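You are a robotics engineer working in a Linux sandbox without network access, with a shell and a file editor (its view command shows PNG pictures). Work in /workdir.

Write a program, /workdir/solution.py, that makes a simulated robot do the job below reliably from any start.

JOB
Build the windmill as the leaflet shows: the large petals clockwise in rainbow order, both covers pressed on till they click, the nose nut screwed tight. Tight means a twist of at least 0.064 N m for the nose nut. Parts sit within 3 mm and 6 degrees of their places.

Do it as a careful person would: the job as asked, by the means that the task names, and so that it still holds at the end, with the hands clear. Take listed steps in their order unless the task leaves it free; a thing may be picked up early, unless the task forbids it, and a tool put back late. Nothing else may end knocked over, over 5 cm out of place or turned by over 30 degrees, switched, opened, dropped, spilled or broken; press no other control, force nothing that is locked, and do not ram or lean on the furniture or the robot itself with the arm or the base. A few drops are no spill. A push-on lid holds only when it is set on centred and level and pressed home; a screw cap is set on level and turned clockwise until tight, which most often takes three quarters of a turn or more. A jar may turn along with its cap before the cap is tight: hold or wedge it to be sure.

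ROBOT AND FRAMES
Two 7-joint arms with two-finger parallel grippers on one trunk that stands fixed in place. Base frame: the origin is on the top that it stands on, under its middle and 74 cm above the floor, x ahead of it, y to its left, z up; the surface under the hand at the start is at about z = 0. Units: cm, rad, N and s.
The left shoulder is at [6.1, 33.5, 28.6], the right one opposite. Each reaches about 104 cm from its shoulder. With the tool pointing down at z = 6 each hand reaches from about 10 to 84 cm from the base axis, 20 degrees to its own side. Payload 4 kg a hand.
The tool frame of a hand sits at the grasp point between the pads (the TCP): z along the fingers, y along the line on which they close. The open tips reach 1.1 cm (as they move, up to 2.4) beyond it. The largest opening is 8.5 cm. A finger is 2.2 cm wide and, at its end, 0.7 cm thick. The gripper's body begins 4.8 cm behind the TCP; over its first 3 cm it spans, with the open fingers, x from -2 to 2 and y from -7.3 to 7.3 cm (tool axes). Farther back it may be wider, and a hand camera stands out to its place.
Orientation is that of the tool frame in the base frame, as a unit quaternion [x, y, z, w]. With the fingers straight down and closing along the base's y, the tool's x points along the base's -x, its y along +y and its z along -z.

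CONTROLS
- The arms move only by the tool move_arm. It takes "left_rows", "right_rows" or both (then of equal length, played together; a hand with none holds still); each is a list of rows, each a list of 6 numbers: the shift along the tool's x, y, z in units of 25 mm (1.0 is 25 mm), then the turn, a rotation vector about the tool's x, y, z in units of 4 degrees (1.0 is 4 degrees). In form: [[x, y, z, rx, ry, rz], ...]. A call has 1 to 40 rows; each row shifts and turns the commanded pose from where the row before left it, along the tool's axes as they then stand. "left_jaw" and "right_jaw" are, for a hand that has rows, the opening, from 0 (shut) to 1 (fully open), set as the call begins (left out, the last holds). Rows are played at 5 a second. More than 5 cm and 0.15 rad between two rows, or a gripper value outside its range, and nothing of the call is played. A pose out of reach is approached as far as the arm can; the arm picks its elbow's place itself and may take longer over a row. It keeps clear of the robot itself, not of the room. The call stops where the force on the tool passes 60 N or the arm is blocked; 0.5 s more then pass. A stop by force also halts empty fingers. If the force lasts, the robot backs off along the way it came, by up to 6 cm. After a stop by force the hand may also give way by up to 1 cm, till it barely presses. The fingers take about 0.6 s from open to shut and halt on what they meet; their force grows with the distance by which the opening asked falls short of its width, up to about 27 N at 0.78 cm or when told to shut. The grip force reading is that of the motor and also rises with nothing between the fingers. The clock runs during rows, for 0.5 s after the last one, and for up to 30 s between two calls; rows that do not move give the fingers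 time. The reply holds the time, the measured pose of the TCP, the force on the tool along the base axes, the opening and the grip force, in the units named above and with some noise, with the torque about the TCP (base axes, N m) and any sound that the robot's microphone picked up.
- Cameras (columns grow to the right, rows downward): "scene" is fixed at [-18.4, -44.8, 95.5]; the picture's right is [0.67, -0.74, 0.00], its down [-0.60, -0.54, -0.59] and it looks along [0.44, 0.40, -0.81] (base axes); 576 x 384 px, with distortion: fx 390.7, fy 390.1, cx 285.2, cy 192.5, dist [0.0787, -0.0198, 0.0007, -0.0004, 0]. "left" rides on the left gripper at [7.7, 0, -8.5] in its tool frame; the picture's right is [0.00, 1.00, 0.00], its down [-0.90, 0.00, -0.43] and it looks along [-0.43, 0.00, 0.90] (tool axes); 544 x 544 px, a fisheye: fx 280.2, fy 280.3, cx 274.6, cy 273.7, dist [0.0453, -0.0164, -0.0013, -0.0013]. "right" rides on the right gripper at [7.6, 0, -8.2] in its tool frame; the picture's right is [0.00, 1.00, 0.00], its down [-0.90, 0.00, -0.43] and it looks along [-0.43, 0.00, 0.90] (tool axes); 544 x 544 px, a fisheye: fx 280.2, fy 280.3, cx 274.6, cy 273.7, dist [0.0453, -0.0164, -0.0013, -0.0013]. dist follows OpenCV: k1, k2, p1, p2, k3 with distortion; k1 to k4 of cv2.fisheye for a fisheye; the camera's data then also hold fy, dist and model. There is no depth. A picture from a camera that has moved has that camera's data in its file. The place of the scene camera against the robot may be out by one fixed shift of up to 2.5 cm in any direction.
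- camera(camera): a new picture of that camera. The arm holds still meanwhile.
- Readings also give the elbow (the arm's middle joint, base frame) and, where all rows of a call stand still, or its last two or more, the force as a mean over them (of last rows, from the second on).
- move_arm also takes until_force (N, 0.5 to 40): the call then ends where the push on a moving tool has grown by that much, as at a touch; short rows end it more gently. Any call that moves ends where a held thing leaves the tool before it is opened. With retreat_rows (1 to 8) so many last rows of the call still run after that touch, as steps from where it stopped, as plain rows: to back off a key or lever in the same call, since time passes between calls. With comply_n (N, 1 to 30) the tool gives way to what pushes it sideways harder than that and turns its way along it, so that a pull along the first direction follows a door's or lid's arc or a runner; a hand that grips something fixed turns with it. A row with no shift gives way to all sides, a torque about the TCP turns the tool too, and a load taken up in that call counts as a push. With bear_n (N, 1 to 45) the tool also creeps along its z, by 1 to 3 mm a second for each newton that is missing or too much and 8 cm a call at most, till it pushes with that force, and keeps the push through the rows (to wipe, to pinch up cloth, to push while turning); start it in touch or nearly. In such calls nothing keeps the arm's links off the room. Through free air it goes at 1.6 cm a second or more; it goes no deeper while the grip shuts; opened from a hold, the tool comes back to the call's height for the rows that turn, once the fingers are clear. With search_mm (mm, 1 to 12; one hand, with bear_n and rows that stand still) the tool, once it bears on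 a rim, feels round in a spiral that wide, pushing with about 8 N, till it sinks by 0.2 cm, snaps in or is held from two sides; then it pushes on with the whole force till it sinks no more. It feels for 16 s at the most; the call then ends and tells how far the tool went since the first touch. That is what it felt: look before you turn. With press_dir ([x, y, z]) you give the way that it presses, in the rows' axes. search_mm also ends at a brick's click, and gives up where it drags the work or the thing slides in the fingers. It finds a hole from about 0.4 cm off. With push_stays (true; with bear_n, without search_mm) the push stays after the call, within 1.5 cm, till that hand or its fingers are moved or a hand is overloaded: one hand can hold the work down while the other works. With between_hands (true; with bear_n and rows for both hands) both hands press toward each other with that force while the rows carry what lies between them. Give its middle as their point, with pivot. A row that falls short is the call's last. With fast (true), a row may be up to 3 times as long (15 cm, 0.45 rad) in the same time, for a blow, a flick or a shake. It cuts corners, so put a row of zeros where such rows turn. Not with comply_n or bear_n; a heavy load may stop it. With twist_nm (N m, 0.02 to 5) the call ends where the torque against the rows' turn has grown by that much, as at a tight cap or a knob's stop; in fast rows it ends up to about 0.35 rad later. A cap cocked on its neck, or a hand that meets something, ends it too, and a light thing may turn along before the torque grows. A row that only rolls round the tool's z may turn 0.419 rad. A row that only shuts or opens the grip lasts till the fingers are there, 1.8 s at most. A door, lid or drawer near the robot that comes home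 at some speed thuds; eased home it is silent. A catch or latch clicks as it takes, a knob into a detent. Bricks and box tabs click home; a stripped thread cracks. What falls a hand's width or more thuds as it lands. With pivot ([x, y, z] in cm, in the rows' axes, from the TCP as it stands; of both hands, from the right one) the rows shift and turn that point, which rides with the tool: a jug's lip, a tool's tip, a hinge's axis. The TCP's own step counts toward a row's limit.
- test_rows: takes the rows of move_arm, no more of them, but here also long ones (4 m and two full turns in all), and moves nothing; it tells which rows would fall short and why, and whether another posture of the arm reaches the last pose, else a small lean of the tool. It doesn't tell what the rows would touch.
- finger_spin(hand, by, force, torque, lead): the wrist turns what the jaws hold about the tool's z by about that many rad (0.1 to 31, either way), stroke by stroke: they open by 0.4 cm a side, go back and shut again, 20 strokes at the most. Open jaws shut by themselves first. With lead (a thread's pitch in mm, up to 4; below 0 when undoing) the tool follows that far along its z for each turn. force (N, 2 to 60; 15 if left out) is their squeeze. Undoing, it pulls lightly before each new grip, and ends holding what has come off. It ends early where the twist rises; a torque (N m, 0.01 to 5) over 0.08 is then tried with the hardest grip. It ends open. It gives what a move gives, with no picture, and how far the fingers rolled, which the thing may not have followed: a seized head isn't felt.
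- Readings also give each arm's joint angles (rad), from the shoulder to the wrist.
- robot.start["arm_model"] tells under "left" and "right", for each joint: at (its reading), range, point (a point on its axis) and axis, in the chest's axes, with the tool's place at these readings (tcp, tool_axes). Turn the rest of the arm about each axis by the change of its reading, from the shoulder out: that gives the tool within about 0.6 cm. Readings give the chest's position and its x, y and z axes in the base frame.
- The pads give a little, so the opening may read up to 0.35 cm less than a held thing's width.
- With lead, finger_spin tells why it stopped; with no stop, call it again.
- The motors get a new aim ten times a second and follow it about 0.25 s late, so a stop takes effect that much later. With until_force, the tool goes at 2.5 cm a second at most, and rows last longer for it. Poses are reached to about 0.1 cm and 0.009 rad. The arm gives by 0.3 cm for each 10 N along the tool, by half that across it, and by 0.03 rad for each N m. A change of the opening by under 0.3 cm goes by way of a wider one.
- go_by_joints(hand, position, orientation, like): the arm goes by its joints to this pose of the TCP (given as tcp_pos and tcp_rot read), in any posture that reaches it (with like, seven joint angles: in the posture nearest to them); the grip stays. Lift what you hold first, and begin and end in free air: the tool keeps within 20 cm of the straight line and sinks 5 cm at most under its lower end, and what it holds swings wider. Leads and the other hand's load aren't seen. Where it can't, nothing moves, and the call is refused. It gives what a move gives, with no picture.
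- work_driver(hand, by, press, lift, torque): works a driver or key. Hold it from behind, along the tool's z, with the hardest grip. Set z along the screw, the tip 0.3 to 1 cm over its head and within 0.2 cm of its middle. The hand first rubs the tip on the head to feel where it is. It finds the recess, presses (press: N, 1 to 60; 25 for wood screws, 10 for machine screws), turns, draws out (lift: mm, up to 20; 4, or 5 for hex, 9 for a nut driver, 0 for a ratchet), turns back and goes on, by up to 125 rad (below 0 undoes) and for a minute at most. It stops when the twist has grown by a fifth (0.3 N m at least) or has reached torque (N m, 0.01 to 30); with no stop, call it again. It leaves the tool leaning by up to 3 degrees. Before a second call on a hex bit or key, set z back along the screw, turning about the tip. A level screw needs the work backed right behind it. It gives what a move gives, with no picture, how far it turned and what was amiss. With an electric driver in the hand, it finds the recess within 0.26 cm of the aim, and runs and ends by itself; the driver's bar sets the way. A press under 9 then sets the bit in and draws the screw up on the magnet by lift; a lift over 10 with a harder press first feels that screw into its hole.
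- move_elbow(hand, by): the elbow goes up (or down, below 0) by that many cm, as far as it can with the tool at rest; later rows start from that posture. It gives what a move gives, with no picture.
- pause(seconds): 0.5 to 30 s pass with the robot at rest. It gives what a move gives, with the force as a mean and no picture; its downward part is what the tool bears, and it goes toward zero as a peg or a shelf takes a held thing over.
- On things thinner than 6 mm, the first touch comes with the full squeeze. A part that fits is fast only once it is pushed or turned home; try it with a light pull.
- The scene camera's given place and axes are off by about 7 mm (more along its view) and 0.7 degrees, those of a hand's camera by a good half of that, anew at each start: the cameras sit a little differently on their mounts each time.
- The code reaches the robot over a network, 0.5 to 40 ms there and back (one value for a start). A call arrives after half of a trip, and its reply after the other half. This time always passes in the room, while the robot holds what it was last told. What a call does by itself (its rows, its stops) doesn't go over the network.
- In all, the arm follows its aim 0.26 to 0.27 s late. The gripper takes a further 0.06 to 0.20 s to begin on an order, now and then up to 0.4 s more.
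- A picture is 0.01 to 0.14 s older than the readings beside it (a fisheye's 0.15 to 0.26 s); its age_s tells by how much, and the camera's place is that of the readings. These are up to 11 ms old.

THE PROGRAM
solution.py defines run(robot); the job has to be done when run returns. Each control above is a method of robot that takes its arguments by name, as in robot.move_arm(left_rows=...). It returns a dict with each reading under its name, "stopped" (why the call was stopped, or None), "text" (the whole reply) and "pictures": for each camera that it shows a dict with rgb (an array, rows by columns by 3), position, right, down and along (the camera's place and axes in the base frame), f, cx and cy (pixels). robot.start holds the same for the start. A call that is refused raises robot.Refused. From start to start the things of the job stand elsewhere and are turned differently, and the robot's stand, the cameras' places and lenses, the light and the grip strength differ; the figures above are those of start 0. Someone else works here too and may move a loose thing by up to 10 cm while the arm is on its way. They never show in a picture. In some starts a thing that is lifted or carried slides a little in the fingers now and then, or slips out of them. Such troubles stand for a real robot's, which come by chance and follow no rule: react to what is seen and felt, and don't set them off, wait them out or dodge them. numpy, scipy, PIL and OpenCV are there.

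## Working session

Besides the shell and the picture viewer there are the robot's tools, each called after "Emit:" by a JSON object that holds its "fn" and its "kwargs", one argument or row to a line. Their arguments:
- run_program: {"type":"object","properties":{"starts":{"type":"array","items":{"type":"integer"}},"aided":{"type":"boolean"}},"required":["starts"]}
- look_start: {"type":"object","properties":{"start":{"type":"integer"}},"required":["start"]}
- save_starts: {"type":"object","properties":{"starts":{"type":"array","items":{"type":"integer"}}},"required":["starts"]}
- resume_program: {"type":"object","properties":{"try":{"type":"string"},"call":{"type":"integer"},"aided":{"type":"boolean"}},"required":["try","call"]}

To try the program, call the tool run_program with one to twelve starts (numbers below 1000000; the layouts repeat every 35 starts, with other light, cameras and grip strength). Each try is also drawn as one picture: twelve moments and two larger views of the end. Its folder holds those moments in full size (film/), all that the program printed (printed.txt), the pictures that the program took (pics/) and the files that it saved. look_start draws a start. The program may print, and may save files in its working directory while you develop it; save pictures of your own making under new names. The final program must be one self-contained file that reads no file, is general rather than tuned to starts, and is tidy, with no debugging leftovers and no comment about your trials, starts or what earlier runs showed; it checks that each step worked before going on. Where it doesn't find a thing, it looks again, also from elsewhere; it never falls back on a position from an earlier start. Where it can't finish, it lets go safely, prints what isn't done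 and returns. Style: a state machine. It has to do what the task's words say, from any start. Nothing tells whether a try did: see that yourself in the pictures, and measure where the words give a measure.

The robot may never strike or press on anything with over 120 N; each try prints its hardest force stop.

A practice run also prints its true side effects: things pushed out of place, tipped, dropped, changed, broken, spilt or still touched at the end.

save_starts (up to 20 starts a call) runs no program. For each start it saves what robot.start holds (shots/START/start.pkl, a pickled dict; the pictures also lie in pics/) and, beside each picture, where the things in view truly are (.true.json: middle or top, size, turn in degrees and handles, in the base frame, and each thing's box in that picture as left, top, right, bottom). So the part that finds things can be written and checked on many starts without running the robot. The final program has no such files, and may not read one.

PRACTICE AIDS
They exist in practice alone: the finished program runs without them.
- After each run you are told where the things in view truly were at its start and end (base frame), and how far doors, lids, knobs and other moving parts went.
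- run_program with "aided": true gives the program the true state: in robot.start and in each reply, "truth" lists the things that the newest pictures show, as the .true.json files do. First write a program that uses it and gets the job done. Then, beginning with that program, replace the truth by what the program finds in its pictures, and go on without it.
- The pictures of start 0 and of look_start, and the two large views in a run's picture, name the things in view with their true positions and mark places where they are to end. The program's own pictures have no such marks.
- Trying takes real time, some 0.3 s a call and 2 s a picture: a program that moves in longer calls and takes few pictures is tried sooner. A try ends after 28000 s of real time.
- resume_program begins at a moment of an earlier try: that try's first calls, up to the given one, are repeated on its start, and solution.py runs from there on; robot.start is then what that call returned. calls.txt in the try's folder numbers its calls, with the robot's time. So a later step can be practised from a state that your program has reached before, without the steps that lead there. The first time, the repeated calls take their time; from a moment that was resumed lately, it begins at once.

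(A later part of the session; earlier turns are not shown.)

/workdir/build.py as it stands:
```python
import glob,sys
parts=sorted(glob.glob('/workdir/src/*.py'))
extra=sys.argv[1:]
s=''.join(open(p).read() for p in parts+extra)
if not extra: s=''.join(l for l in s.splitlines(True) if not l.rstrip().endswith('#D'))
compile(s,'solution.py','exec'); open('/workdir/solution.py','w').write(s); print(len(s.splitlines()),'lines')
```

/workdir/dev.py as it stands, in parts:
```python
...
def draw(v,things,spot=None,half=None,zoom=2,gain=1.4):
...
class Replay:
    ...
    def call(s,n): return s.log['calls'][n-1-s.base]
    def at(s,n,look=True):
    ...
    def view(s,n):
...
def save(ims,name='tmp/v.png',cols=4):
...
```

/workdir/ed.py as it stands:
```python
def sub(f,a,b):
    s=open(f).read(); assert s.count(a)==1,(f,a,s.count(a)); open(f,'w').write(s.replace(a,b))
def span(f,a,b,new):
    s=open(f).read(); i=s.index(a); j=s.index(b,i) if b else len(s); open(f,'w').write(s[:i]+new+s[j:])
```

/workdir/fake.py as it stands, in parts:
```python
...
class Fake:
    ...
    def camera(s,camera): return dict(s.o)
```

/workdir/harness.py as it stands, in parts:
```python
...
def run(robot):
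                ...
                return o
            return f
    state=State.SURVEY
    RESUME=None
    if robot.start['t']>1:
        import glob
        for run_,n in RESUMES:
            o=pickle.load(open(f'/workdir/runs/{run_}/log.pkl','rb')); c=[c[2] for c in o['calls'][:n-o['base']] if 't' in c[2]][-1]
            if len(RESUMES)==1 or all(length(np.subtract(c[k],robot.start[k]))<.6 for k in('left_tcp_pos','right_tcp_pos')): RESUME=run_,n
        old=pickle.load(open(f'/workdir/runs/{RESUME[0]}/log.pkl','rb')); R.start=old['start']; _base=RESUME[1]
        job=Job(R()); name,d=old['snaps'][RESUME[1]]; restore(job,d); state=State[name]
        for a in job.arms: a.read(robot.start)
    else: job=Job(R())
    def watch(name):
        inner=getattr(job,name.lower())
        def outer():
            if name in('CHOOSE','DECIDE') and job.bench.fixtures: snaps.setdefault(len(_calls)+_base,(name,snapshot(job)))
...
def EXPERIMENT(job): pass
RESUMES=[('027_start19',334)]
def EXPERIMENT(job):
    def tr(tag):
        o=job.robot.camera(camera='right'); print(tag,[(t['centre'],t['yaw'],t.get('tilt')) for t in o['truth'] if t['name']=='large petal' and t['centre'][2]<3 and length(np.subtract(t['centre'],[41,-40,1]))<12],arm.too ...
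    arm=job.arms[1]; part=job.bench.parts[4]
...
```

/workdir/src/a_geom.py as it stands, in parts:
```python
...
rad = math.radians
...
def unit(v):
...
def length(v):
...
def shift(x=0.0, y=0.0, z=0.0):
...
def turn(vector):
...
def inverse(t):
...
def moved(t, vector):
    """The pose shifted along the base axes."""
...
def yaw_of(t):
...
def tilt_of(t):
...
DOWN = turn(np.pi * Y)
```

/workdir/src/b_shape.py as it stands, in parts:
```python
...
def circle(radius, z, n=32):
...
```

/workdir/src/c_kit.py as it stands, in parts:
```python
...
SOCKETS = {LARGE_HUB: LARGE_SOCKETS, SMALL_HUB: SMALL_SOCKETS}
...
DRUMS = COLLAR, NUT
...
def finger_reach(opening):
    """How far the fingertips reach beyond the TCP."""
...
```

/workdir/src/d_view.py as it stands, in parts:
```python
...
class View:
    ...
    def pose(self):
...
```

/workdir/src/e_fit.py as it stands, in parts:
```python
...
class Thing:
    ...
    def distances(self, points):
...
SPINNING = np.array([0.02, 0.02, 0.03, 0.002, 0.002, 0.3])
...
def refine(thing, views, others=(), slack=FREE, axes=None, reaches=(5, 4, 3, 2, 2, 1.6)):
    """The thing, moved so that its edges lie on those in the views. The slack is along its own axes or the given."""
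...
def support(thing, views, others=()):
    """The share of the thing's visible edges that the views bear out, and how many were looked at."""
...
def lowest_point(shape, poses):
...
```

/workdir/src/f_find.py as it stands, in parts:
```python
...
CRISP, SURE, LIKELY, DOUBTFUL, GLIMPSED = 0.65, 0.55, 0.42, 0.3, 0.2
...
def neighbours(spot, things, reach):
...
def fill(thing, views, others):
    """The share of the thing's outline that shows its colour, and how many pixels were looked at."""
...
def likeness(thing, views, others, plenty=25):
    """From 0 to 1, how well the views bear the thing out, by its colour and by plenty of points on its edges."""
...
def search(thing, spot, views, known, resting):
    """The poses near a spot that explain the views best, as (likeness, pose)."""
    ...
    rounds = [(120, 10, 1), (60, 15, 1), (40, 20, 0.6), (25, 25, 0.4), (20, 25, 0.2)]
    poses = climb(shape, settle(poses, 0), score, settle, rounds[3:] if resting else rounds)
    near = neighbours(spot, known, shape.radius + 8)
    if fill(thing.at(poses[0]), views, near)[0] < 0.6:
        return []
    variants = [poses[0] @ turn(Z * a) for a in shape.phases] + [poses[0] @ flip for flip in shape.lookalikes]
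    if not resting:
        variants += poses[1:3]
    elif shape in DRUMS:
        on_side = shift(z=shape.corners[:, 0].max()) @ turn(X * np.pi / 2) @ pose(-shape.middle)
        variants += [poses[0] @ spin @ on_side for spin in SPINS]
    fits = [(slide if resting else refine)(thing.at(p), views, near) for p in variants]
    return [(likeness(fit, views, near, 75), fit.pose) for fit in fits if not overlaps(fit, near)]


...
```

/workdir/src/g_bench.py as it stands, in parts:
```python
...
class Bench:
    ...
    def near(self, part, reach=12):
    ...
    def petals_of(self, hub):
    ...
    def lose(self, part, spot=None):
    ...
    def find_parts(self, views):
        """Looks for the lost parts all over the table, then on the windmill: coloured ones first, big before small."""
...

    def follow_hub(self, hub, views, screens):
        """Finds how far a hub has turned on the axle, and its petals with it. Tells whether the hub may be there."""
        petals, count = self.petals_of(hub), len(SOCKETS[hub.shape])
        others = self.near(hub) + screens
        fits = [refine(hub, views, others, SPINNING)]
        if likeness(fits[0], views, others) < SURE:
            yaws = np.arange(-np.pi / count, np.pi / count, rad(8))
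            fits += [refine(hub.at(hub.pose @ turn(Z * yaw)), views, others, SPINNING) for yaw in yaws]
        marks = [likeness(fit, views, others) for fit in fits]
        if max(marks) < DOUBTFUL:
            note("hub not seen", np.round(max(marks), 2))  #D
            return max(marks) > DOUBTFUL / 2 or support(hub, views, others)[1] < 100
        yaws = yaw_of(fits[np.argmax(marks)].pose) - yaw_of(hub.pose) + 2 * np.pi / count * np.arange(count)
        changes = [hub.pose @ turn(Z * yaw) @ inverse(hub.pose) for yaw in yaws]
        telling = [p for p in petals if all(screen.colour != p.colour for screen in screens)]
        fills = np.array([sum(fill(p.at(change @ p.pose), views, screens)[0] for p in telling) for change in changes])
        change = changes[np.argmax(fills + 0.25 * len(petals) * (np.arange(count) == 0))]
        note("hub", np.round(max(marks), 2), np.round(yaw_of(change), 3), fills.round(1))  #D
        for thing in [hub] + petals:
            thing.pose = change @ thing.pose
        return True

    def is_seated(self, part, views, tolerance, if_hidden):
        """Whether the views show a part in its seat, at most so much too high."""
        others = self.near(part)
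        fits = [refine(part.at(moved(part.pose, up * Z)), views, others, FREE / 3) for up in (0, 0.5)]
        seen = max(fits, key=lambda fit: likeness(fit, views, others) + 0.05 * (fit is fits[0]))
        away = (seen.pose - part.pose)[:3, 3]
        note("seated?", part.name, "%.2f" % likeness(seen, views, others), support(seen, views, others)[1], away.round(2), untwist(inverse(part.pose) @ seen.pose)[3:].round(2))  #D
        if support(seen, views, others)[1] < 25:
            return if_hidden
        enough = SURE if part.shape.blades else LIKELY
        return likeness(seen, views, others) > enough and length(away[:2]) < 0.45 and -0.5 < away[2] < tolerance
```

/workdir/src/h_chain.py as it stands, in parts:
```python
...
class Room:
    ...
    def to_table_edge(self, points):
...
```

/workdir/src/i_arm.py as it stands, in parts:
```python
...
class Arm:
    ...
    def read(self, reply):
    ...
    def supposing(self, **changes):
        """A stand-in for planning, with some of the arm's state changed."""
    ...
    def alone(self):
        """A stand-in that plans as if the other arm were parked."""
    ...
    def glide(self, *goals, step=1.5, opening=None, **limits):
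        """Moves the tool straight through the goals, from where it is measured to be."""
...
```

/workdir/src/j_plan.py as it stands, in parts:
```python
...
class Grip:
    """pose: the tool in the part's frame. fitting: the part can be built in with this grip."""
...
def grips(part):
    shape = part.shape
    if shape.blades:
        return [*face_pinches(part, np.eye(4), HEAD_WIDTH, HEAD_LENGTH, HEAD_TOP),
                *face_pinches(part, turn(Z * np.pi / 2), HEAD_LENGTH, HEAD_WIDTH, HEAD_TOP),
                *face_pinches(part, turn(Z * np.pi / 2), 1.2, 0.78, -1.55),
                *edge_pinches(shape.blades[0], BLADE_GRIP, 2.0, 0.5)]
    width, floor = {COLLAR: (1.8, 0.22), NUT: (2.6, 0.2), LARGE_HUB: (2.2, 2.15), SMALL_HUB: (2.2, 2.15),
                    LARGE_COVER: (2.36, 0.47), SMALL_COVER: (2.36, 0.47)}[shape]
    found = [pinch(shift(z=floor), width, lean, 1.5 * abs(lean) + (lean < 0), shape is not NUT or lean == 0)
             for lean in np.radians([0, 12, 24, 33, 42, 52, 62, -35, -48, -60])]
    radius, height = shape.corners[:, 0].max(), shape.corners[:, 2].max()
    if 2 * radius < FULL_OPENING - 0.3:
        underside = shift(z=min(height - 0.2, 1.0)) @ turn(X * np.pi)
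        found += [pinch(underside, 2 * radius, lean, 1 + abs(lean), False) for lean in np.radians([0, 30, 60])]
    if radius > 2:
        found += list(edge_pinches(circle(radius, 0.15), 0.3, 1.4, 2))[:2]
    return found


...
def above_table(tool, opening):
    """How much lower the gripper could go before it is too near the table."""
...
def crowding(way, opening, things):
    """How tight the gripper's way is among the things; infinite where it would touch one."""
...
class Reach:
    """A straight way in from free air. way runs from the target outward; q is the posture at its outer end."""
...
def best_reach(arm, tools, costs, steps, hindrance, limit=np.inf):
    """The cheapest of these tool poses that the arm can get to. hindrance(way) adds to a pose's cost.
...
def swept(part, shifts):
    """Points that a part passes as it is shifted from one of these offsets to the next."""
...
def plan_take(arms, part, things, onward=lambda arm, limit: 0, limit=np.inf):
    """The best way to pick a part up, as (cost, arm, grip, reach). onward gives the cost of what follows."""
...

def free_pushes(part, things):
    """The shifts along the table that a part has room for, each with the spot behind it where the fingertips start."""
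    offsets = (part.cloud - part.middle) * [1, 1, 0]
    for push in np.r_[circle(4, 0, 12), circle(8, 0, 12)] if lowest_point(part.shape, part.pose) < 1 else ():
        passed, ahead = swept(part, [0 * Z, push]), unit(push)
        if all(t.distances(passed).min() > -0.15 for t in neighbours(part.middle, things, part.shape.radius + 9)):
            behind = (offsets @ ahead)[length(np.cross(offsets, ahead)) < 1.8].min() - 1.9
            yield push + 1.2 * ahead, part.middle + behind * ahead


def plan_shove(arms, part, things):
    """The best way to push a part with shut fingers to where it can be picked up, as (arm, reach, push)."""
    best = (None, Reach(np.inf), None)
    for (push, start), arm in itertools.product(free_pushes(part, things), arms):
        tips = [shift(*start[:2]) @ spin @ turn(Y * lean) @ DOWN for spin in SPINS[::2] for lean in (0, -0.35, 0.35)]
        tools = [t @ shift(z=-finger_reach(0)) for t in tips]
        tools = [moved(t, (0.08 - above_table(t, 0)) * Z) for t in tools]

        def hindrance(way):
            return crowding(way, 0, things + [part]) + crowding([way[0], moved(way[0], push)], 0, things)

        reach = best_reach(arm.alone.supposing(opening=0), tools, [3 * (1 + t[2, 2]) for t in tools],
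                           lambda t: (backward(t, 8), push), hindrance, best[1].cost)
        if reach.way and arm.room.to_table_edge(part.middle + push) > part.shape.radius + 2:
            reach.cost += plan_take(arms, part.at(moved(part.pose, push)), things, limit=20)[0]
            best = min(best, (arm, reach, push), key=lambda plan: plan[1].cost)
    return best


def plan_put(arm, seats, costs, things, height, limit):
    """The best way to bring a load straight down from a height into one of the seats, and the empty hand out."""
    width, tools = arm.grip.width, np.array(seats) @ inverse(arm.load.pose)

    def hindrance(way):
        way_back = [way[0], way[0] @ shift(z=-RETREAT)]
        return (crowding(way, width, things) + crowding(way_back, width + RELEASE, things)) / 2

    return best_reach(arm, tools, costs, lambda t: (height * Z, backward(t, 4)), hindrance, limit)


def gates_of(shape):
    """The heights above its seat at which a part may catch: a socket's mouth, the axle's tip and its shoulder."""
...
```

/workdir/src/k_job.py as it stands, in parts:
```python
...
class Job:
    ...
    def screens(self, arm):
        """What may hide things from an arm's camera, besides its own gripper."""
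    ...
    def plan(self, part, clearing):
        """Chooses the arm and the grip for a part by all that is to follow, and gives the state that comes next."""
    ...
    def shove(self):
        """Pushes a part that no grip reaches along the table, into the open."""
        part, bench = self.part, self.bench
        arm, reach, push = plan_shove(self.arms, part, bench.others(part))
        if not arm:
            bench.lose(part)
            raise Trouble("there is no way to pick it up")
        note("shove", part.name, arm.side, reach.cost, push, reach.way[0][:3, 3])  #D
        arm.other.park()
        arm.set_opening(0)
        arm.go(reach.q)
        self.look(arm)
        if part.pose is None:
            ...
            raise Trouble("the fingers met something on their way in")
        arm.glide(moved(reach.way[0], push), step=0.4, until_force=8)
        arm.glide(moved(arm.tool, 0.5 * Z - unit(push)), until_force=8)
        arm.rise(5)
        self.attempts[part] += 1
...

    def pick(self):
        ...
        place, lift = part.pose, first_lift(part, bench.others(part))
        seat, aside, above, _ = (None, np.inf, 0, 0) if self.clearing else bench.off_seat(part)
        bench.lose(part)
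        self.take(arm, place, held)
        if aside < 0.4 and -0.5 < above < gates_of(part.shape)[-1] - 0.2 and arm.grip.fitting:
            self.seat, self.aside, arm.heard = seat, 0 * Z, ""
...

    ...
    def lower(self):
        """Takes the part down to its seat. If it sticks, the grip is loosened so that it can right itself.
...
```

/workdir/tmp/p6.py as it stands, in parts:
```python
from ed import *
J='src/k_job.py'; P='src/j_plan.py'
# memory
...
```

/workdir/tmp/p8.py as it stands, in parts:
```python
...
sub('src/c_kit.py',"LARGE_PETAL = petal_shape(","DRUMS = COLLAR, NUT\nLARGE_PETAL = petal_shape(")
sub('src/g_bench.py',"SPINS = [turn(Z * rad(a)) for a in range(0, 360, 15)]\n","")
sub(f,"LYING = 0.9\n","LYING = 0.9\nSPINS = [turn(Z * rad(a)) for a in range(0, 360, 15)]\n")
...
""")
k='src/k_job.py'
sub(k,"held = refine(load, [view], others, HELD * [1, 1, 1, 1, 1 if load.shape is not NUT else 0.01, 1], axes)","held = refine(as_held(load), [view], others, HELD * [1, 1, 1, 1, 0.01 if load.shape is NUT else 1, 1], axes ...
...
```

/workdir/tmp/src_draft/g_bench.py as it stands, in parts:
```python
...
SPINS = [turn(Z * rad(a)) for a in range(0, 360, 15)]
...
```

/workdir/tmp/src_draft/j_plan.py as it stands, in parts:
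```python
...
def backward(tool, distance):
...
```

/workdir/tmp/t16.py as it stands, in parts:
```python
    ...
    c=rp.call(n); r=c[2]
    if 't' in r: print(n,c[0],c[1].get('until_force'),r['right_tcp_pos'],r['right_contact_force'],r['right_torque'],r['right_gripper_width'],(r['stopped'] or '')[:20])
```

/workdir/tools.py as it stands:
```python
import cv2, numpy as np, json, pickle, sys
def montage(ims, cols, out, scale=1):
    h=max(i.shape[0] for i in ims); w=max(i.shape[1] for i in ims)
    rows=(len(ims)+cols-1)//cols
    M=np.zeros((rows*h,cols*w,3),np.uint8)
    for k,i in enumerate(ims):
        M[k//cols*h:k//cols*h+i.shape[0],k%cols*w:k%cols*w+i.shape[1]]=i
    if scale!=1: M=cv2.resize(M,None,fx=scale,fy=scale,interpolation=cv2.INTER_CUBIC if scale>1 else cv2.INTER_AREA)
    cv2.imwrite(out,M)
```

```bash
cd /workdir && PYTHONPATH=. python3 - <<'E'
from ed import *
span('src/g_bench.py','    def follow_hub(','    def is_seated(','''    def follow_hub(self, hub, views, screens):
        """Finds how far a hub has turned on the axle, and its petals with it. Tells whether the hub may be there."""
        petals, count = self.petals_of(hub), len(SOCKETS[hub.shape])
        others = self.near(hub) + screens
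        fits = [hub, refine(hub, views, others, SPINNING)]
        if likeness(fits[1], views, others) < SURE:
            yaws = np.arange(-np.pi / count, np.pi / count, rad(8))
            fits += [refine(hub.at(hub.pose @ turn(Z * yaw)), views, others, SPINNING) for yaw in yaws]
        marks = [likeness(fit, views, others) for fit in fits]
        telling = [p for p in petals if all(screen.colour != p.colour for screen in screens)]
        choices = []
        for fit, mark in zip(fits, [DOUBTFUL] + marks[1:]):
            for k in range(count):
                yaw = yaw_of(fit.pose) - yaw_of(hub.pose) + 2 * np.pi * k / count
                change = hub.pose @ turn(Z * yaw) @ inverse(hub.pose)
                filled = sum(fill(p.at(change @ p.pose), views, screens)[0] for p in telling) / max(len(telling), 1)
                choices.append((mark + filled + 0.25 * (k == 0), change))
        change = max(choices, key=lambda choice: choice[0])[1]
        note("hub", np.round(max(marks), 2), np.round(yaw_of(change), 3), "%.2f %.2f" % (choices[0][0], max(c[0] for c in choices)))  #D
        seen = max(marks) > DOUBTFUL / 2 or support(hub, views, others)[1] < 100
        for thing in [hub] + petals:
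            thing.pose = change @ thing.pose
        return seen

''')
sub('src/k_job.py',"seat, aside, above, _ = (None","seat, aside, above, lean = (None")
sub('src/k_job.py',"if aside < 0.4 and -0.5 < above < gates_of(part.shape)[-1] - 0.2 and arm.grip.fitting:","if aside < 0.4 and lean < 0.3 and -0.5 < above < gates_of(part.shape)[-1] - 0.2 and arm.grip.fitting:")
sub('src/j_plan.py','''    if radius > 2:
''','''    if shape in DRUMS:
        across_ends = pose(shape.middle) @ turn(X * np.pi / 2) @ shift(z=finger_reach(height) - 0.6) @ DOWN
        found += [Grip(across_ends @ shift(aside), height, 3 + abs(aside), False) for aside in (0, -0.7, 0.7)]
    else:
''')
span('src/j_plan.py','def free_pushes(','def plan_put(','''def free_pushes(part, things):
    """The shifts along the table that a part has room for.

    Each comes with the spot behind the part where the fingertips start, and the height of the part's edge there."""
    cloud = part.cloud
    offsets = (cloud - part.middle) * [1, 1, 0]
    for push in np.r_[circle(4, 0, 12), circle(8, 0, 12)] if lowest_point(part.shape, part.pose) < 1 else ():
        passed, ahead = swept(part, [0 * Z, push]), unit(push)
        if all(t.distances(passed).min() > -0.15 for t in neighbours(part.middle, things, part.shape.radius + 9)):
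            along = np.where(length(np.cross(offsets, ahead)) < 1.8, offsets @ ahead, np.inf)
            edge = cloud[along < along.min() + 0.5, 2].max()
            yield push + 1.2 * ahead, part.middle + (along.min() - 1.9) * ahead, edge


def plan_shove(arms, part, things):
    """The best way to push a part with shut fingers to where it can be picked up, as (arm, reach, push).

    Fingers that point ahead would ride up over a low edge."""
    best = (None, Reach(np.inf), None)
    for (push, start, edge), arm in itertools.product(free_pushes(part, things), arms):
        tips = [shift(*start[:2]) @ spin @ turn(Y * lean) @ DOWN for spin in SPINS[::2] for lean in (0, -0.35, 0.35)]
        tools = [t @ shift(z=-finger_reach(0)) for t in tips if edge > 1 or t[:3, 2] @ unit(push) < 0.05]
        tools = [moved(t, (0.08 - above_table(t, 0)) * Z) for t in tools]

        def hindrance(way):
            return crowding(way, 0, things + [part]) + crowding([way[0], moved(way[0], push)], 0, things)

        reach = best_reach(arm.alone.supposing(opening=0), tools, [3 * (1 + t[2, 2]) for t in tools],
                           lambda t: (backward(t, 8), push), hindrance, best[1].cost)
        if reach.way and arm.room.to_table_edge(part.middle + push) > part.shape.radius + 2:
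            reach.cost += plan_take(arms, part.at(moved(part.pose, push)), things, limit=20)[0]
            best = min(best, (arm, reach, push), key=lambda plan: plan[1].cost)
    return best


''')
sub('src/k_job.py',"        arm.glide(moved(reach.way[0], push), step=0.4, until_force=8)\n","""        arm.lower(0.8, 2)
        arm.glide(moved(arm.tool, push), step=0.4, until_force=8, bear_n=2, press_dir=(-arm.tool[2, :3]).tolist())
""")
E
grep -n "edge_pinches(circle" -B8 src/j_plan.py
cat > tmp/t37.py <<'E'
exec(open('dev.py').read())
def note(*a): global last; last=a
for run in sys.argv[1:]:
    rp=Replay(run); out=[]
    for l in open(rp.dir+'/notes.txt'):
        m=_re.match(r'\[(\d+) \d+\] hub (not seen )?([\d.]+)',l)
        if not m: continue
        n=int(m[1]); n=max(k for k in rp.shots if k<=n); job=rp.at(n); b=job.bench
        hub=[p for p in b.built if p.shape in SOCKETS]
        if not hub: continue
        hub=hub[-1]; per=360/len(SOCKETS[hub.shape])
        tr=[t['yaw'] for t in rp.call(n)[2].get('truth',[]) if t['name']==hub.name]
        if not tr: continue
        arm=rp.arm(n); y0=np.degrees(yaw_of(hub.pose)); t=time.time()
        ok=b.follow_hub(hub,[rp.view(n)],job.screens(arm)); y1=np.degrees(yaw_of(hub.pose))
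        e=lambda y:(y-tr[0]+per/2)%per-per/2
        out.append(e(y1))
        if abs(e(y1))>2 or abs(e(y0))>3 or not ok or abs((y1-y0+180)%360-180)>5: print(run,n,hub.name,'err before %.1f after %.1f'%(e(y0),e(y1)),ok,last[1:],'| was',l.strip()[-50:],'%.1fs'%(time.time()-t))
    print(run,len(out),'rms %.2f'%np.sqrt(np.mean(np.square(out))))
E
for r in 027_start23 027_start22 027_start21 026_start20 026_start24; do python3 tmp/t37.py $r > tmp/o_$r.txt & done; wait; cat tmp/o_02*.txt | cut -c1-220; python3 tmp/t12.py 027_start1 103 0 | cut -c1-200
```

```text
87-    radius, height = shape.corners[:, 0].max(), shape.corners[:, 2].max()
88-    if 2 * radius < FULL_OPENING - 0.3:
89-        underside = shift(z=min(height - 0.2, 1.0)) @ turn(X * np.pi)
90-        found += [pinch(underside, 2 * radius, lean, 1 + abs(lean), False) for lean in np.radians([0, 30, 60])]
91-    if shape in DRUMS:
92-        across_ends = pose(shape.middle) @ turn(X * np.pi / 2) @ shift(z=finger_reach(height) - 0.6) @ DOWN
93-        found += [Grip(across_ends @ shift(aside), height, 3 + abs(aside), False) for aside in (0, -0.7, 0.7)]
94-    else:
95:        found += list(edge_pinches(circle(radius, 0.15), 0.3, 1.4, 2))[:2]
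026_start20 216 large hub err before 5.0 after 5.3 True (np.float64(0.59), np.float64(0.005), '0.55 0.84') | was [216 400] hub 0.59 0.005 [0 0 0 0 0 0] 11.4s
026_start20 273 large hub err before 5.3 after 5.3 True (np.float64(0.57), np.float64(0.0), '0.55 0.82') | was [273 516] hub 0.57 0.0 [0 0 0 0 0 0] 0.8s
026_start20 623 small hub err before -4.0 after 0.4 True (np.float64(0.72), np.float64(0.077), '0.55 0.97') | was [623 1136] hub 0.72 0.077 [0 0 0] 0.6s
026_start20 26 rms 1.50
026_start24 243 large hub err before -4.0 after 0.4 True (np.float64(0.75), np.float64(0.076), '0.55 1.00') | was [243 492] hub 0.71 0.077 [0 0 0 0 0 0] 10.6s
026_start24 355 large hub err before -6.2 after -0.2 True (np.float64(0.66), np.float64(0.106), '0.97 1.60') | was [355 688] hub 0.61 0.102 [1.8 0.1 0. 0. 0. 0. ] 5.1s
026_start24 26 rms 0.44
027_start21 24 rms 0.48
027_start22 305 large hub err before 9.0 after 3.4 True (np.float64(0.55), np.float64(-0.097), '0.55 0.80') | was [305 715] hub 0.72 -0.151 [0 0 0 0 0 0] 14.0s
027_start22 375 large hub err before -3.0 after -0.7 True (np.float64(0.64), np.float64(0.041), '1.50 1.85') | was [375 828] hub 0.64 0.041 [1.9 0. 0. 0. 0. 0. ] 2.3s
027_start22 625 large hub err before -3.2 after 0.2 True (np.float64(0.35), np.float64(0.059), '1.28 1.42') | was [625 1328] hub 0.35 0.059 [4.9 0.1 0. 0. 0. 0.3] 8.4s
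027_start22 25 rms 0.83
027_start23 648 large hub err before -18.1 after -0.5 True (np.float64(0.5), np.float64(0.307), '0.97 1.57') | was [648 1285] hub 0.5 0.307 [4.1 0. 0. 0. 0. 0. ] 5.4s
027_start23 777 large hub err before -18.0 after -0.2 True (np.float64(0.62), np.float64(0.309), '0.96 1.52') | was [777 1503] hub 0.62 0.309 [3.2 0. 0. 0. 0. 0. ] 4.9s
027_start23 32 rms 0.56
lift [0.  0.  0.5]
1.4 False 3.0 [-0.  0.  1.] cr inf up inf ['rack'] 
1.4 False 3.7 [-0.  0.  1.] cr inf up inf ['rack'] 
1.4 False 3.7 [-0.  0.  1.] cr 1.8 up 1.7 [] [(np.float64(1.2), np.float64(6.4)), (np.float64(0.0), np.float64(6.4))]
```

```bash
cd /workdir && grep -v refused runs/026_start20/notes.txt | awk -F'[][ ]' '$2>=195 && $2<=300' | cut -c1-150; cat > tmp/t38.py <<'E'
exec(open('dev.py').read())
rp=Replay('026_start20'); ims=[]
for n in (216,273):
    n=max(k for k in rp.shots if k<=n); job=rp.at(n); b=job.bench; v=rp.view(n); hub=b.parts[1]
    tr=[t for t in rp.call(n)[2]['truth'] if t['name']=='large hub'][0]; print(tr['yaw'],tr['centre'],hub.middle,np.degrees(yaw_of(hub.pose)))
    others=b.near(hub)+job.screens(rp.arm(n))
    for y in range(-12,8,2):
        f=hub.at(hub.pose@turn(Z*rad(y))); g=refine(f,[v],others,SPINNING); print(y,'%.2f'%likeness(f,[v],others),'-> %.1f %.2f'%(np.degrees(yaw_of(g.pose)-yaw_of(hub.pose)),likeness(g,[v],others)))
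    ims.append(draw(v,[hub]+job.screens(rp.arm(n)),hub.middle,350,5,1.2))
save(ims)
E
python3 tmp/t38.py
```

```text
[197 372] hold [0.78 0.01 0.01] False 0.79 2.12
[197 372] INSERT
[200 378] hold [0.76 0.01 0. ] False 0.77 2.12
[203 382] hold [0.76 0.01 0. ] False 0.76 2.12
[205 386] gate 11.28 [0. 0.] None [ 0.03 -0.03 10.87 0. 0.01 -0. ]
[210 390] gate 10.24 [0. 0.] None [ 0.04 0.01 9.75 -0.01 0. 0.01]
[210 390] LOWER
[212 396] down [ 0.09 0.12 0.04 0.01 -0. -0. ] [ 0.1 -1. 0.3] 
[216 400] hub 0.59 0.005 [0 0 0 0 0 0]
[216 400] seated? large hub 0.61 618 [0.06 0.05 0.12] [0. 0. 0.]
[218 403] PLAN red petal  right cost 2.8 w 1.17 dir [ 0.21 -0. 0.98] [35. 22. 2.]
[226 420] confirm 0.03 437 0.09 [ 0.33 -0.82 -1.08 0.08 -0.15 0.16]
[226 420] TROUBLE something is no longer where it was
[226 420] RECOVER
[228 423] SEARCH
[240 452] in seat? [0. 0. 0. 0. 0. 0.]
[240 452] found red petal [36.553 21.988 1.684] 0.33
[240 452] PLAN red petal  right cost 3.8 w 1.17 dir [-0. -0. 1.] [37. 22. 2.]
[250 480] confirm 0.84 215 0.86 [ 0. -0. 0.03 0. 0. -0. ]
[256 487] shut 1.19 of 1.17
[260 490] hold [0.81 0.07 0.02] True 0.91 1.19
[266 503] find_hold 2 0.86 [ 0.06 0.02 -0.01 0.01 -0. 0.01]
[266 503] INSERT
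[270 510] hold [0.83 0.04 0.01] False 0.84 1.19
[273 516] hold hidden True
[273 516] hub 0.57 0.0 [0 0 0 0 0 0]
[278 521] gate 1.71 [0. 0.] STOP5 [-0.02 0.03 1.68 -0. -0. -0. ]
[280 524] gate 1.71 [0. 0.] None [ 0.07 -0.05 1.3 -0. -0. -0. ]
[280 524] LOWER
[281 527] down [-0.02 0.02 0. -0. -0. -0. ] [ 0.1 -0.1 0.4] 
[285 531] hub 0.75 -0.003 [0.8 0. 0. 0. 0. 0. ]
[285 531] seated? red petal 0.22 66 [ 0.01 -0.03 0.02] [ 0.01 0. -0. ]
[287 533] INSPECT
[299 558] hub 0.66 0.0 [0.9 0. 0. 0. 0. 0. ]
[299 558] seated? red petal 0.85 651 [ 0.07 -0. -0.03] [-0.02 0.08 -0.01]
[299 558] PLAN orange petal  left cost 4.8 w 1.17 dir [ 0.21 -0. 0.98] [29. 37. 1.]
-5.0 [34.0, 7.1, 6.0] [33.962  6.983  6.025] 0.0
-12 0.44 -> -10.4 0.60
-10 0.46 -> -10.2 0.60
-8 0.40 -> -5.0 0.80
-6 0.54 -> -5.0 0.80
-4 0.54 -> -5.0 0.80
-2 0.41 -> -5.0 0.80
0 0.47 -> 0.3 0.59
2 0.44 -> 0.5 0.59
4 0.41 -> 0.9 0.59
6 0.38 -> 4.4 0.48
-5.0 [34.0, 7.1, 6.0] [33.962  6.983  6.025] 0.26011663723632716
-12 0.38 -> -11.0 0.57
-10 0.39 -> -10.3 0.57
-8 0.39 -> -5.3 0.77
-6 0.46 -> -5.3 0.77
-4 0.44 -> -5.3 0.77
-2 0.38 -> -5.1 0.76
0 0.39 -> 0.0 0.57
2 0.36 -> 0.3 0.57
4 0.35 -> 2.9 0.48
6 0.32 -> 5.7 0.44
```

View /workdir/tmp/v.png

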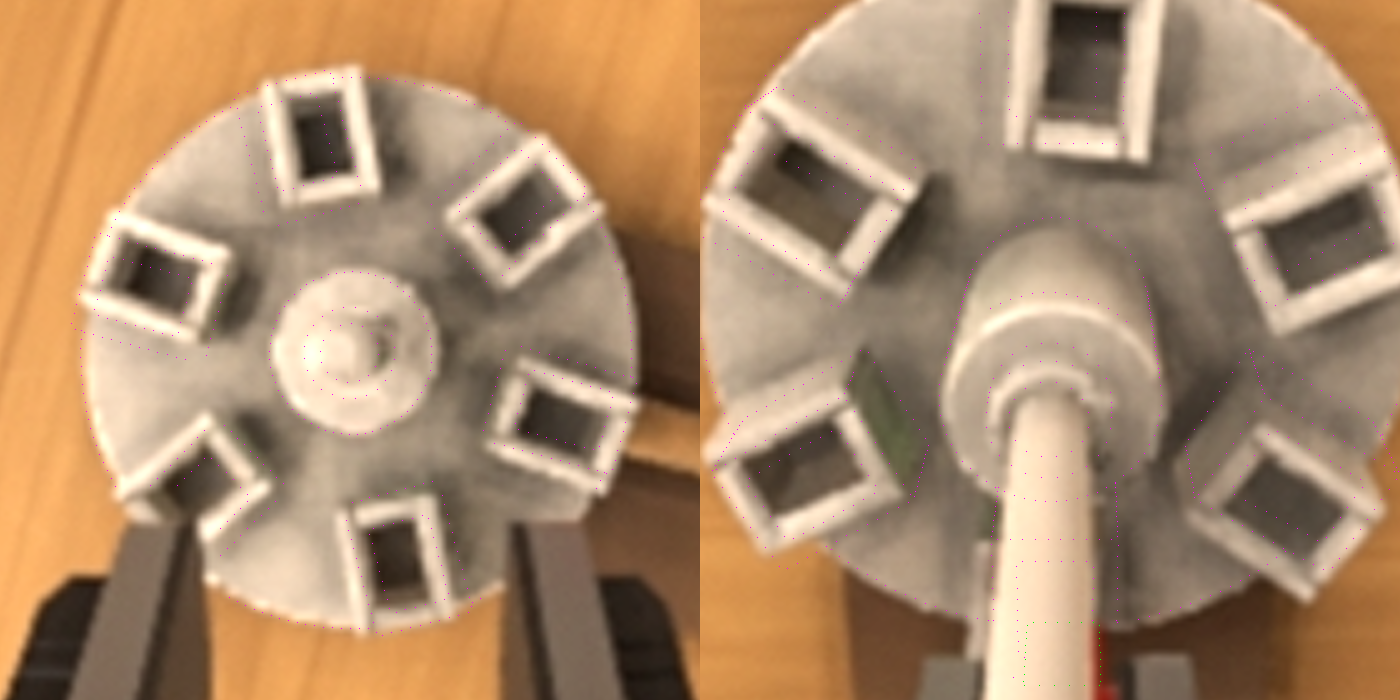

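```bash
cd /workdir && PYTHONPATH=. python3 - <<'E'
from ed import *
span('src/g_bench.py','    def follow_hub(','    def is_seated(','''    def follow_hub(self, hub, views, screens):
        """Finds how far a hub has turned on the axle, and its petals with it. Tells whether the hub may be there."""
        petals, sector = self.petals_of(hub), 2 * np.pi / len(SOCKETS[hub.shape])
        others = self.near(hub) + screens
        fits = [refine(hub.at(hub.pose @ turn(Z * yaw)), views, others, SPINNING)
                for yaw in np.arange(-sector / 2, sector / 2, rad(5))]
        found = sorted((likeness(fit, views, others), yaw_of(inverse(hub.pose) @ fit.pose)) for fit in fits)
        seen = found[-1][0] > DOUBTFUL / 2 or support(hub, views, others)[1] < 100
        telling = [p for p in petals if all(screen.colour != p.colour for screen in screens)]
        choices = []
        for (mark, yaw), more in itertools.product([(DOUBTFUL, 0)] + found[-5:], np.arange(0, 6, sector)):
            change = hub.pose @ turn(Z * (yaw + more)) @ inverse(hub.pose)
            filled = sum(fill(p.at(change @ p.pose), views, screens)[0] for p in telling) / max(len(telling), 1)
            choices.append((mark + filled + 0.25 * (more == 0), change))
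        change = max(choices, key=lambda choice: choice[0])[1]
        note("hub", np.round(found[-1][0], 2), np.round(yaw_of(change), 3), "%.2f %.2f" % (choices[0][0], max(c[0] for c in choices)))  #D
        for thing in [hub] + petals:
            thing.pose = change @ thing.pose
        return seen

''')
E
nproc; for r in 027_start23 027_start22 027_start21 026_start20 026_start24; do python3 tmp/t37.py $r > tmp/o_$r.txt & done; wait; cat tmp/o_02*.txt | cut -c1-220; grep -n "def silhouette" -A22 src/d_view.py;  grep -n "def covered" -A10 src/d_view.py
```

```text
2
026_start20 216 large hub err before 5.0 after 0.0 True (np.float64(0.8), np.float64(-0.087), '0.55 1.05') | was [216 400] hub 0.59 0.005 [0 0 0 0 0 0] 16.3s
026_start20 273 large hub err before 5.3 after -0.0 True (np.float64(0.77), np.float64(-0.092), '0.55 1.02') | was [273 516] hub 0.57 0.0 [0 0 0 0 0 0] 4.9s
026_start20 623 small hub err before -4.0 after 0.6 True (np.float64(0.72), np.float64(0.08), '0.55 0.97') | was [623 1136] hub 0.72 0.077 [0 0 0] 12.2s
026_start20 26 rms 0.36
026_start24 243 large hub err before -4.0 after 0.6 True (np.float64(0.76), np.float64(0.08), '0.55 1.01') | was [243 492] hub 0.71 0.077 [0 0 0 0 0 0] 17.1s
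026_start24 355 large hub err before -6.2 after -0.2 True (np.float64(0.66), np.float64(0.106), '0.97 1.60') | was [355 688] hub 0.61 0.102 [1.8 0.1 0. 0. 0. 0. ] 7.2s
026_start24 26 rms 0.41
027_start21 24 rms 0.49
027_start22 305 large hub err before 9.0 after 0.2 True (np.float64(0.73), np.float64(-0.154), '0.55 0.98') | was [305 715] hub 0.72 -0.151 [0 0 0 0 0 0] 19.5s
027_start22 375 large hub err before -3.0 after -0.7 True (np.float64(0.64), np.float64(0.041), '1.50 1.85') | was [375 828] hub 0.64 0.041 [1.9 0. 0. 0. 0. 0. ] 6.9s
027_start22 625 large hub err before -3.2 after 0.0 True (np.float64(0.35), np.float64(0.056), '1.28 1.42') | was [625 1328] hub 0.35 0.059 [4.9 0.1 0. 0. 0. 0.3] 12.0s
027_start22 25 rms 0.45
027_start23 648 large hub err before -18.1 after -0.6 True (np.float64(0.5), np.float64(0.306), '0.97 1.57') | was [648 1285] hub 0.5 0.307 [4.1 0. 0. 0. 0. 0. ] 9.4s
027_start23 777 large hub err before -18.0 after -0.3 True (np.float64(0.62), np.float64(0.309), '0.96 1.52') | was [777 1503] hub 0.62 0.309 [3.2 0. 0. 0. 0. 0. ] 6.8s
027_start23 32 rms 0.57
111:    def silhouette(self, shape, place, grow=0):
112-        mask = np.zeros(self.rgb.shape[:2], np.uint8)
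113-        outlines = [self.pixels(apply(place, blade)) for blade in shape.blades]
114-        outlines += [cv2.convexHull(self.pixels(apply(place, f)).astype(np.float32))[:, 0] for f in shape.frames]
115-        for outline in outlines:
116-            cv2.fillPoly(mask, [np.round(outline * 8).astype(np.int32)], 1, shift=3)
117-        return grown(mask, grow)
118-
119-    def covered(self, things):
120-        """The pixels that these things take up."""
121-        bits = np.packbits(np.zeros(self.rgb.shape[:2], bool), axis=1)
122-        for thing in things:
123-            key = thing.shape, thing.pose.round(1).tobytes()
124-            if key not in self.masks:
125-                self.masks[key] = np.packbits(self.silhouette(thing.shape, thing.pose, 1), axis=1)
126-            bits |= self.masks[key]
127-        return np.unpackbits(bits, axis=1, count=self.rgb.shape[1]).view(bool)
128-
129-    @cached_property
130-    def blind(self):
131-        """The pixels outside the lens or on the camera's own gripper."""
132-        return self.silhouette(gripper_in_view(self.opening), self.tool, 3) | ~self.camera.inside(self.camera.grid)
133-
119:    def covered(self, things):
120-        """The pixels that these things take up."""
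121-        bits = np.packbits(np.zeros(self.rgb.shape[:2], bool), axis=1)
122-        for thing in things:
123-            key = thing.shape, thing.pose.round(1).tobytes()
124-            if key not in self.masks:
125-                self.masks[key] = np.packbits(self.silhouette(thing.shape, thing.pose, 1), axis=1)
126-            bits |= self.masks[key]
127-        return np.unpackbits(bits, axis=1, count=self.rgb.shape[1]).view(bool)
128-
129-    @cached_property
```

```bash
cd /workdir && cat > tmp/ex_shove.py <<'E'
RESUMES=[('027_start19',334)]
def EXPERIMENT(job):
    def tr(tag):
        o=job.robot.camera(camera='right'); print(tag,[(t['centre'],t['yaw'],t.get('tilt')) for t in o['truth'] if t['name']=='large petal' and t['centre'][2]<3 and length(np.subtract(t['centre'],[41,-40,1]))<19])
    part=job.bench.parts[4]
    def go(state=None):
        job.part=part; job.bench.lose(part,np.array([41,-40,1.])); job.search()
        for _ in range(3):
            print(part.middle); job.shove(); print('wanted',job.bench.last_seen[part],[(c[2]['left_tcp_pos'],c[2]['right_tcp_pos'],c[2]['right_contact_force'],c[2]['stopped']) for c in _calls[-5:-3]]); job.search(); print(part.middle)
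    job.run=go
E
cat tmp/harness_base.py tmp/ex_shove.py > harness.py && python3 build.py harness.py
```

```text
2748 lines
```

Emit:
{"fn": "resume_program", "kwargs": {
  "try": "runs/027_start19",
  "call": 334,
  "aided": true
}}

```text
start 19: the program ran to its end; ended at 889 s after 73 calls; force stops 0; side effects: none; picture: runs/030_start19/film.png
truly, at the start (base frame, cm): axle collar middle [33.5, -2.2, 0.7], turned 97.0 degrees; large hub middle [29.2, 30.9, 2.0], turned -155.0 degrees; large petal middle [23.9, -13.6, 1.2], turned 174.0 degrees; large petal middle [26.7, -41.2, 1.2], turned -113.0 degrees; large petal middle [39.1, -38.7, 1.2], turned -64.0 degrees; large petal middle [25.2, 19.5, 1.2], turned -179.0 degrees; large petal middle [6.7, -18.7, 1.2], turned -104.0 degrees; large petal middle [15.0, 6.5, 1.2], turned 108.0 degrees; small hub middle [12.9, -45.1, 2.0], turned -167.0 degrees; small petal middle [42.0, -7.0, 1.4], turned -149.0 degrees; small petal middle [37.7, -24.6, 1.4], turned 36.0 degrees; small petal middle [55.0, -41.2, 1.4], turned -75.0 degrees; large hub cover middle [41.9, 15.7, 0.8], turned 57.0 degrees; small hub cover middle [47.3, -56.7, 0.8], turned -22.0 degrees; nose nut middle [22.9, -27.3, 0.9], turned 70.0 degrees; windmill stick middle [47.1, -13.0, 8.0], turned -90.0 degrees
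truly, at the end (base frame, cm): large hub middle [34.0, -13.0, 6.0], turned -149.0 degrees; large petal middle [40.8, -16.9, 6.2], turned -29.0 degrees; large petal middle [34.0, -20.8, 6.2], turned -89.0 degrees; large petal middle [36.7, -36.9, 0.7], turned -153.0 degrees; large petal middle [25.2, 19.5, 1.2], turned -179.0 degrees; large petal middle [6.7, -18.7, 1.2], turned -104.0 degrees; large petal middle [15.0, 6.5, 1.2], turned 108.0 degrees; small hub middle [12.9, -45.1, 2.0], turned -167.0 degrees; small petal middle [35.0, -52.0, 1.4], turned -119.0 degrees; small petal middle [60.7, -26.3, 1.4], turned 124.0 degrees; small petal middle [55.0, -41.2, 1.4], turned -75.0 degrees; large hub cover middle [41.9, 15.7, 0.8], turned 57.0 degrees; small hub cover middle [47.3, -56.7, 0.8], turned -22.0 degrees; nose nut middle [22.9, -27.3, 0.9], turned 70.0 degrees; windmill stick middle [47.1, -13.0, 8.0], turned -90.0 degrees
[ 40.975 -40.202   0.692]
wanted [ 31.775 -40.202   0.692] [([43.13, 32.89, 82.84], [47.93, -40.14, 2.39], [0.0, 0.0, -0.1], "stopped in row 4 (right hand): the force on the tool changed by as much as was asked; the commanded pose now lies on the row's line, as far along as the tool got"), ([43.13, 32.89, 82.84], [38.68, -40.26, 2.39], [0.9, -0.5, 3.5], None)]
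[ 35.726 -37.934   0.716]
[ 35.726 -37.934   0.716]
wanted [ 30.526 -37.934   0.716] [([43.13, 32.89, 82.84], [42.64, -38.02, 2.4], [0.4, -0.1, 0.4], "stopped in row 3 (right hand): the force on the tool changed by as much as was asked; the commanded pose now lies on the row's line, as far along as the tool got"), ([43.13, 32.89, 82.83], [37.45, -38.0, 2.39], [2.0, 0.2, 2.5], None)]
[ 33.861 -37.017   0.708]
[ 33.861 -37.017   0.708]
wanted [ 39.061 -37.017   0.708] [([26.76, -36.14, 2.62], [43.1, -32.89, 82.8], [-0.7, 0.5, 0.0], "stopped in row 3 (left hand): the force on the tool changed by as much as was asked; the commanded pose now lies on the row's line, as far along as the tool got"), ([32.03, -36.09, 2.76], [43.1, -32.89, 82.8], [-1.4, 0.1, -0.7], None)]
[ 36.717 -36.957   0.741]
```

```bash
cd /workdir && cat > tmp/t39.py <<'E'
exec(open('dev.py').read())
rp=Replay('027_start1'); ims=[]
for n in (67,91):
    ns=[k for k in rp.shots if k<=n][-3:]; job=rp.at(ns[-1]); vs=[rp.view(k) for k in ns]; b=job.bench; c=b.parts[0]
    b.find_parts(vs); nr=b.near(c); print(c.middle,tilt_of(c.pose),support(c,vs,nr),fill(c,vs,nr),[round(support(c,[v],nr)[0],2) for v in vs],[fill(c,[v],nr) for v in vs])
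    ims+=[draw(v,[c],c.middle,200,6,1.5) for v in vs]
save(ims,cols=3)
E
python3 tmp/t39.py; sed -n 1,110p src/d_view.py
```

```text
[ 33.344 -24.994   1.695] 1.1188780810970118 (np.float64(0.4712404602082018), 163) (np.float64(1.0), np.int64(192)) [np.float64(0.0), np.float64(0.42), np.float64(0.52)] [(np.float64(0.0), np.int64(0)), (np.float64(1.0), np.int64(92)), (np.float64(1.0), np.int64(100))]
[ 26.392 -19.356   0.857] 1.075562687367844 (np.float64(0.5444486136690915), 83) (np.float64(0.8222222222222222), np.int64(135)) [np.float64(0.0), np.float64(0.51), np.float64(0.57)] [(np.float64(0.0), np.int64(0)), (np.float64(0.9615384615384616), np.int64(52)), (np.float64(0.7349397590361446), np.int64(83))]


# ----------------------------------------------------------------------------------------------
# Pictures
# ----------------------------------------------------------------------------------------------

CAMERA_AXES = turn(-Y * rad(25.5)) @ turn(Z * np.pi / 2)

COLOURS = WOOD, GLARE, BROWN, WHITE, BLACK, RED, ORANGE, YELLOW, GREEN, TEAL, BLUE, PURPLE = range(12)
# Each colour as a line in the plane of log(red / green) and log(blue / green), both taken against the wood.
TINTS = {WOOD: ((0.06, -0.14), (-0.1, 0.24)), WHITE: ((-0.2, 0.39), (-0.3, 0.52)),
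         RED: ((0.35, 0.42), (1.05, 0.3)), ORANGE: ((0.25, 0.02), (0.45, -0.8)),
         YELLOW: ((-0.14, -0.33), (-0.08, -1.6)), GREEN: ((-0.65, 0.0), (-1.1, -0.6)),
         TEAL: ((-0.62, 0.42), (-1.7, 0.33)), BLUE: ((-0.5, 0.8), (-1.1, 1.05)), PURPLE: ((0.0, 0.85), (0.3, 1.35))}
AKIN = {WHITE: (WHITE, BLACK, GLARE), BLACK: (BLACK, BROWN, WHITE), BROWN: (BROWN, BLACK),
        YELLOW: (YELLOW, GLARE), ORANGE: (ORANGE, GLARE)}


@lru_cache(maxsize=None)
def tint_table():
    """The nearest colour for tints from -2 to 2, in hundredths."""
    stretch = np.array([1.4, 1.0])
    grid = (np.stack(np.mgrid[0:401, 0:401], -1) / 100 - 2) * stretch
    distances = []
    for a, b in np.array(list(TINTS.values())) * stretch:
        along = np.clip((grid - a) @ (b - a) / ((b - a) @ (b - a)), 0, 1)
        distances.append(length(grid - a - along[..., None] * (b - a)))
    return np.array(list(TINTS), np.uint8)[np.argmin(distances, 0)]


def tool_pose(reply, side):
    return pose(reply[side + "_tcp_pos"], Rotation.from_quat(reply[side + "_tcp_rot"]).as_matrix())


class Camera:
    """A fisheye hand camera: its lens, and where it sits on the tool."""

    def __init__(self, reply, side):
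        picture = reply["pictures"][side]
        self.side = side
        self.focal = np.array([picture["f"], picture["fy"]])
        self.centre = np.array([picture["cx"], picture["cy"]])
        self.lens = np.asarray(picture["dist"], float)[:4]
        self.size = np.array(np.shape(picture["rgb"])[1::-1])
        self.mount = moved(CAMERA_AXES, apply(inverse(tool_pose(reply, side)), picture["position"]))
        self.wood = np.median(np.asarray(picture["rgb"])[40:290, 90:454].reshape(-1, 3), 0)
        self.grid = np.stack(np.meshgrid(*map(np.arange, self.size)), -1)

    def _stretch(self, angle):
        return 1 + angle ** 2 * np.polyval(self.lens[::-1], angle ** 2)

    def pixels(self, local):
        side = np.hypot(local[..., 0], local[..., 1]) + 1e-9
        angle = np.minimum(np.arctan2(side, local[..., 2]), 1.45)
        return local[..., :2] * (angle * self._stretch(angle) / side)[..., None] * self.focal + self.centre

    def rays(self, pixels):
        flat = (np.asarray(pixels, float) - self.centre) / self.focal
        bent = length(flat) + 1e-9
        angle = bent
        for _ in range(6):
            angle = bent / self._stretch(angle)
        return np.concatenate([flat * (np.sin(angle) / bent)[..., None], np.cos(angle)[..., None]], -1)

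    def inside(self, pixels, border=4):
        square = ((pixels > border) & (pixels < self.size - border)).all(-1)
        return square & (length((pixels - self.centre) / self.focal) < 1.13)


class View:
    """One picture, with the pose of the tool that carried the camera."""

    def __init__(self, reply, camera):
        picture = reply["pictures"][camera.side]
        u, _, vt = np.linalg.svd(np.array([picture["right"], picture["down"], picture["along"]], float).T)
        self.camera = camera
        self.tool = pose(reply[camera.side + "_tcp_pos"], u @ vt @ CAMERA_AXES[:3, :3].T)
        self.opening = reply[camera.side + "_gripper_width"]
        self.rgb = np.asarray(picture["rgb"])
        self.masks = {}

    @property
    def pose(self):
        return self.tool @ self.camera.mount

    @property
    def eye(self):
        return self.pose[:3, 3]

    @property
    @lru_cache(maxsize=14)
    def smooth(self):
        return cv2.GaussianBlur(self.rgb.astype(np.float32), (0, 0), 0.6)

    @cached_property
    def colours(self):
        logs = np.log((self.smooth + 8) / (self.camera.wood + 8))
        tint = np.clip(np.round((logs[..., ::2] - logs[..., 1:2] + 2) * 100), 0, 400).astype(int)
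        colours = tint_table()[tint[..., 0], tint[..., 1]]
        colours[(colours == WOOD) & (logs[..., 1] < -0.2) & (tint[..., 1] > 208)] = BROWN
        colours[(colours == WHITE) & (logs[..., 1] < -0.35)] = BLACK
        wooden = colours == WOOD
        if wooden.any():
            colours[wooden & (logs[..., 1] > np.percentile(logs[wooden, 1], 70) + 0.25)] = GLARE
        return colours

    def showing(self, colour):
        """The pixels that may belong to a thing of this colour."""
        return np.isin(COLOURS, AKIN.get(colour, colour))[self.colours]
```

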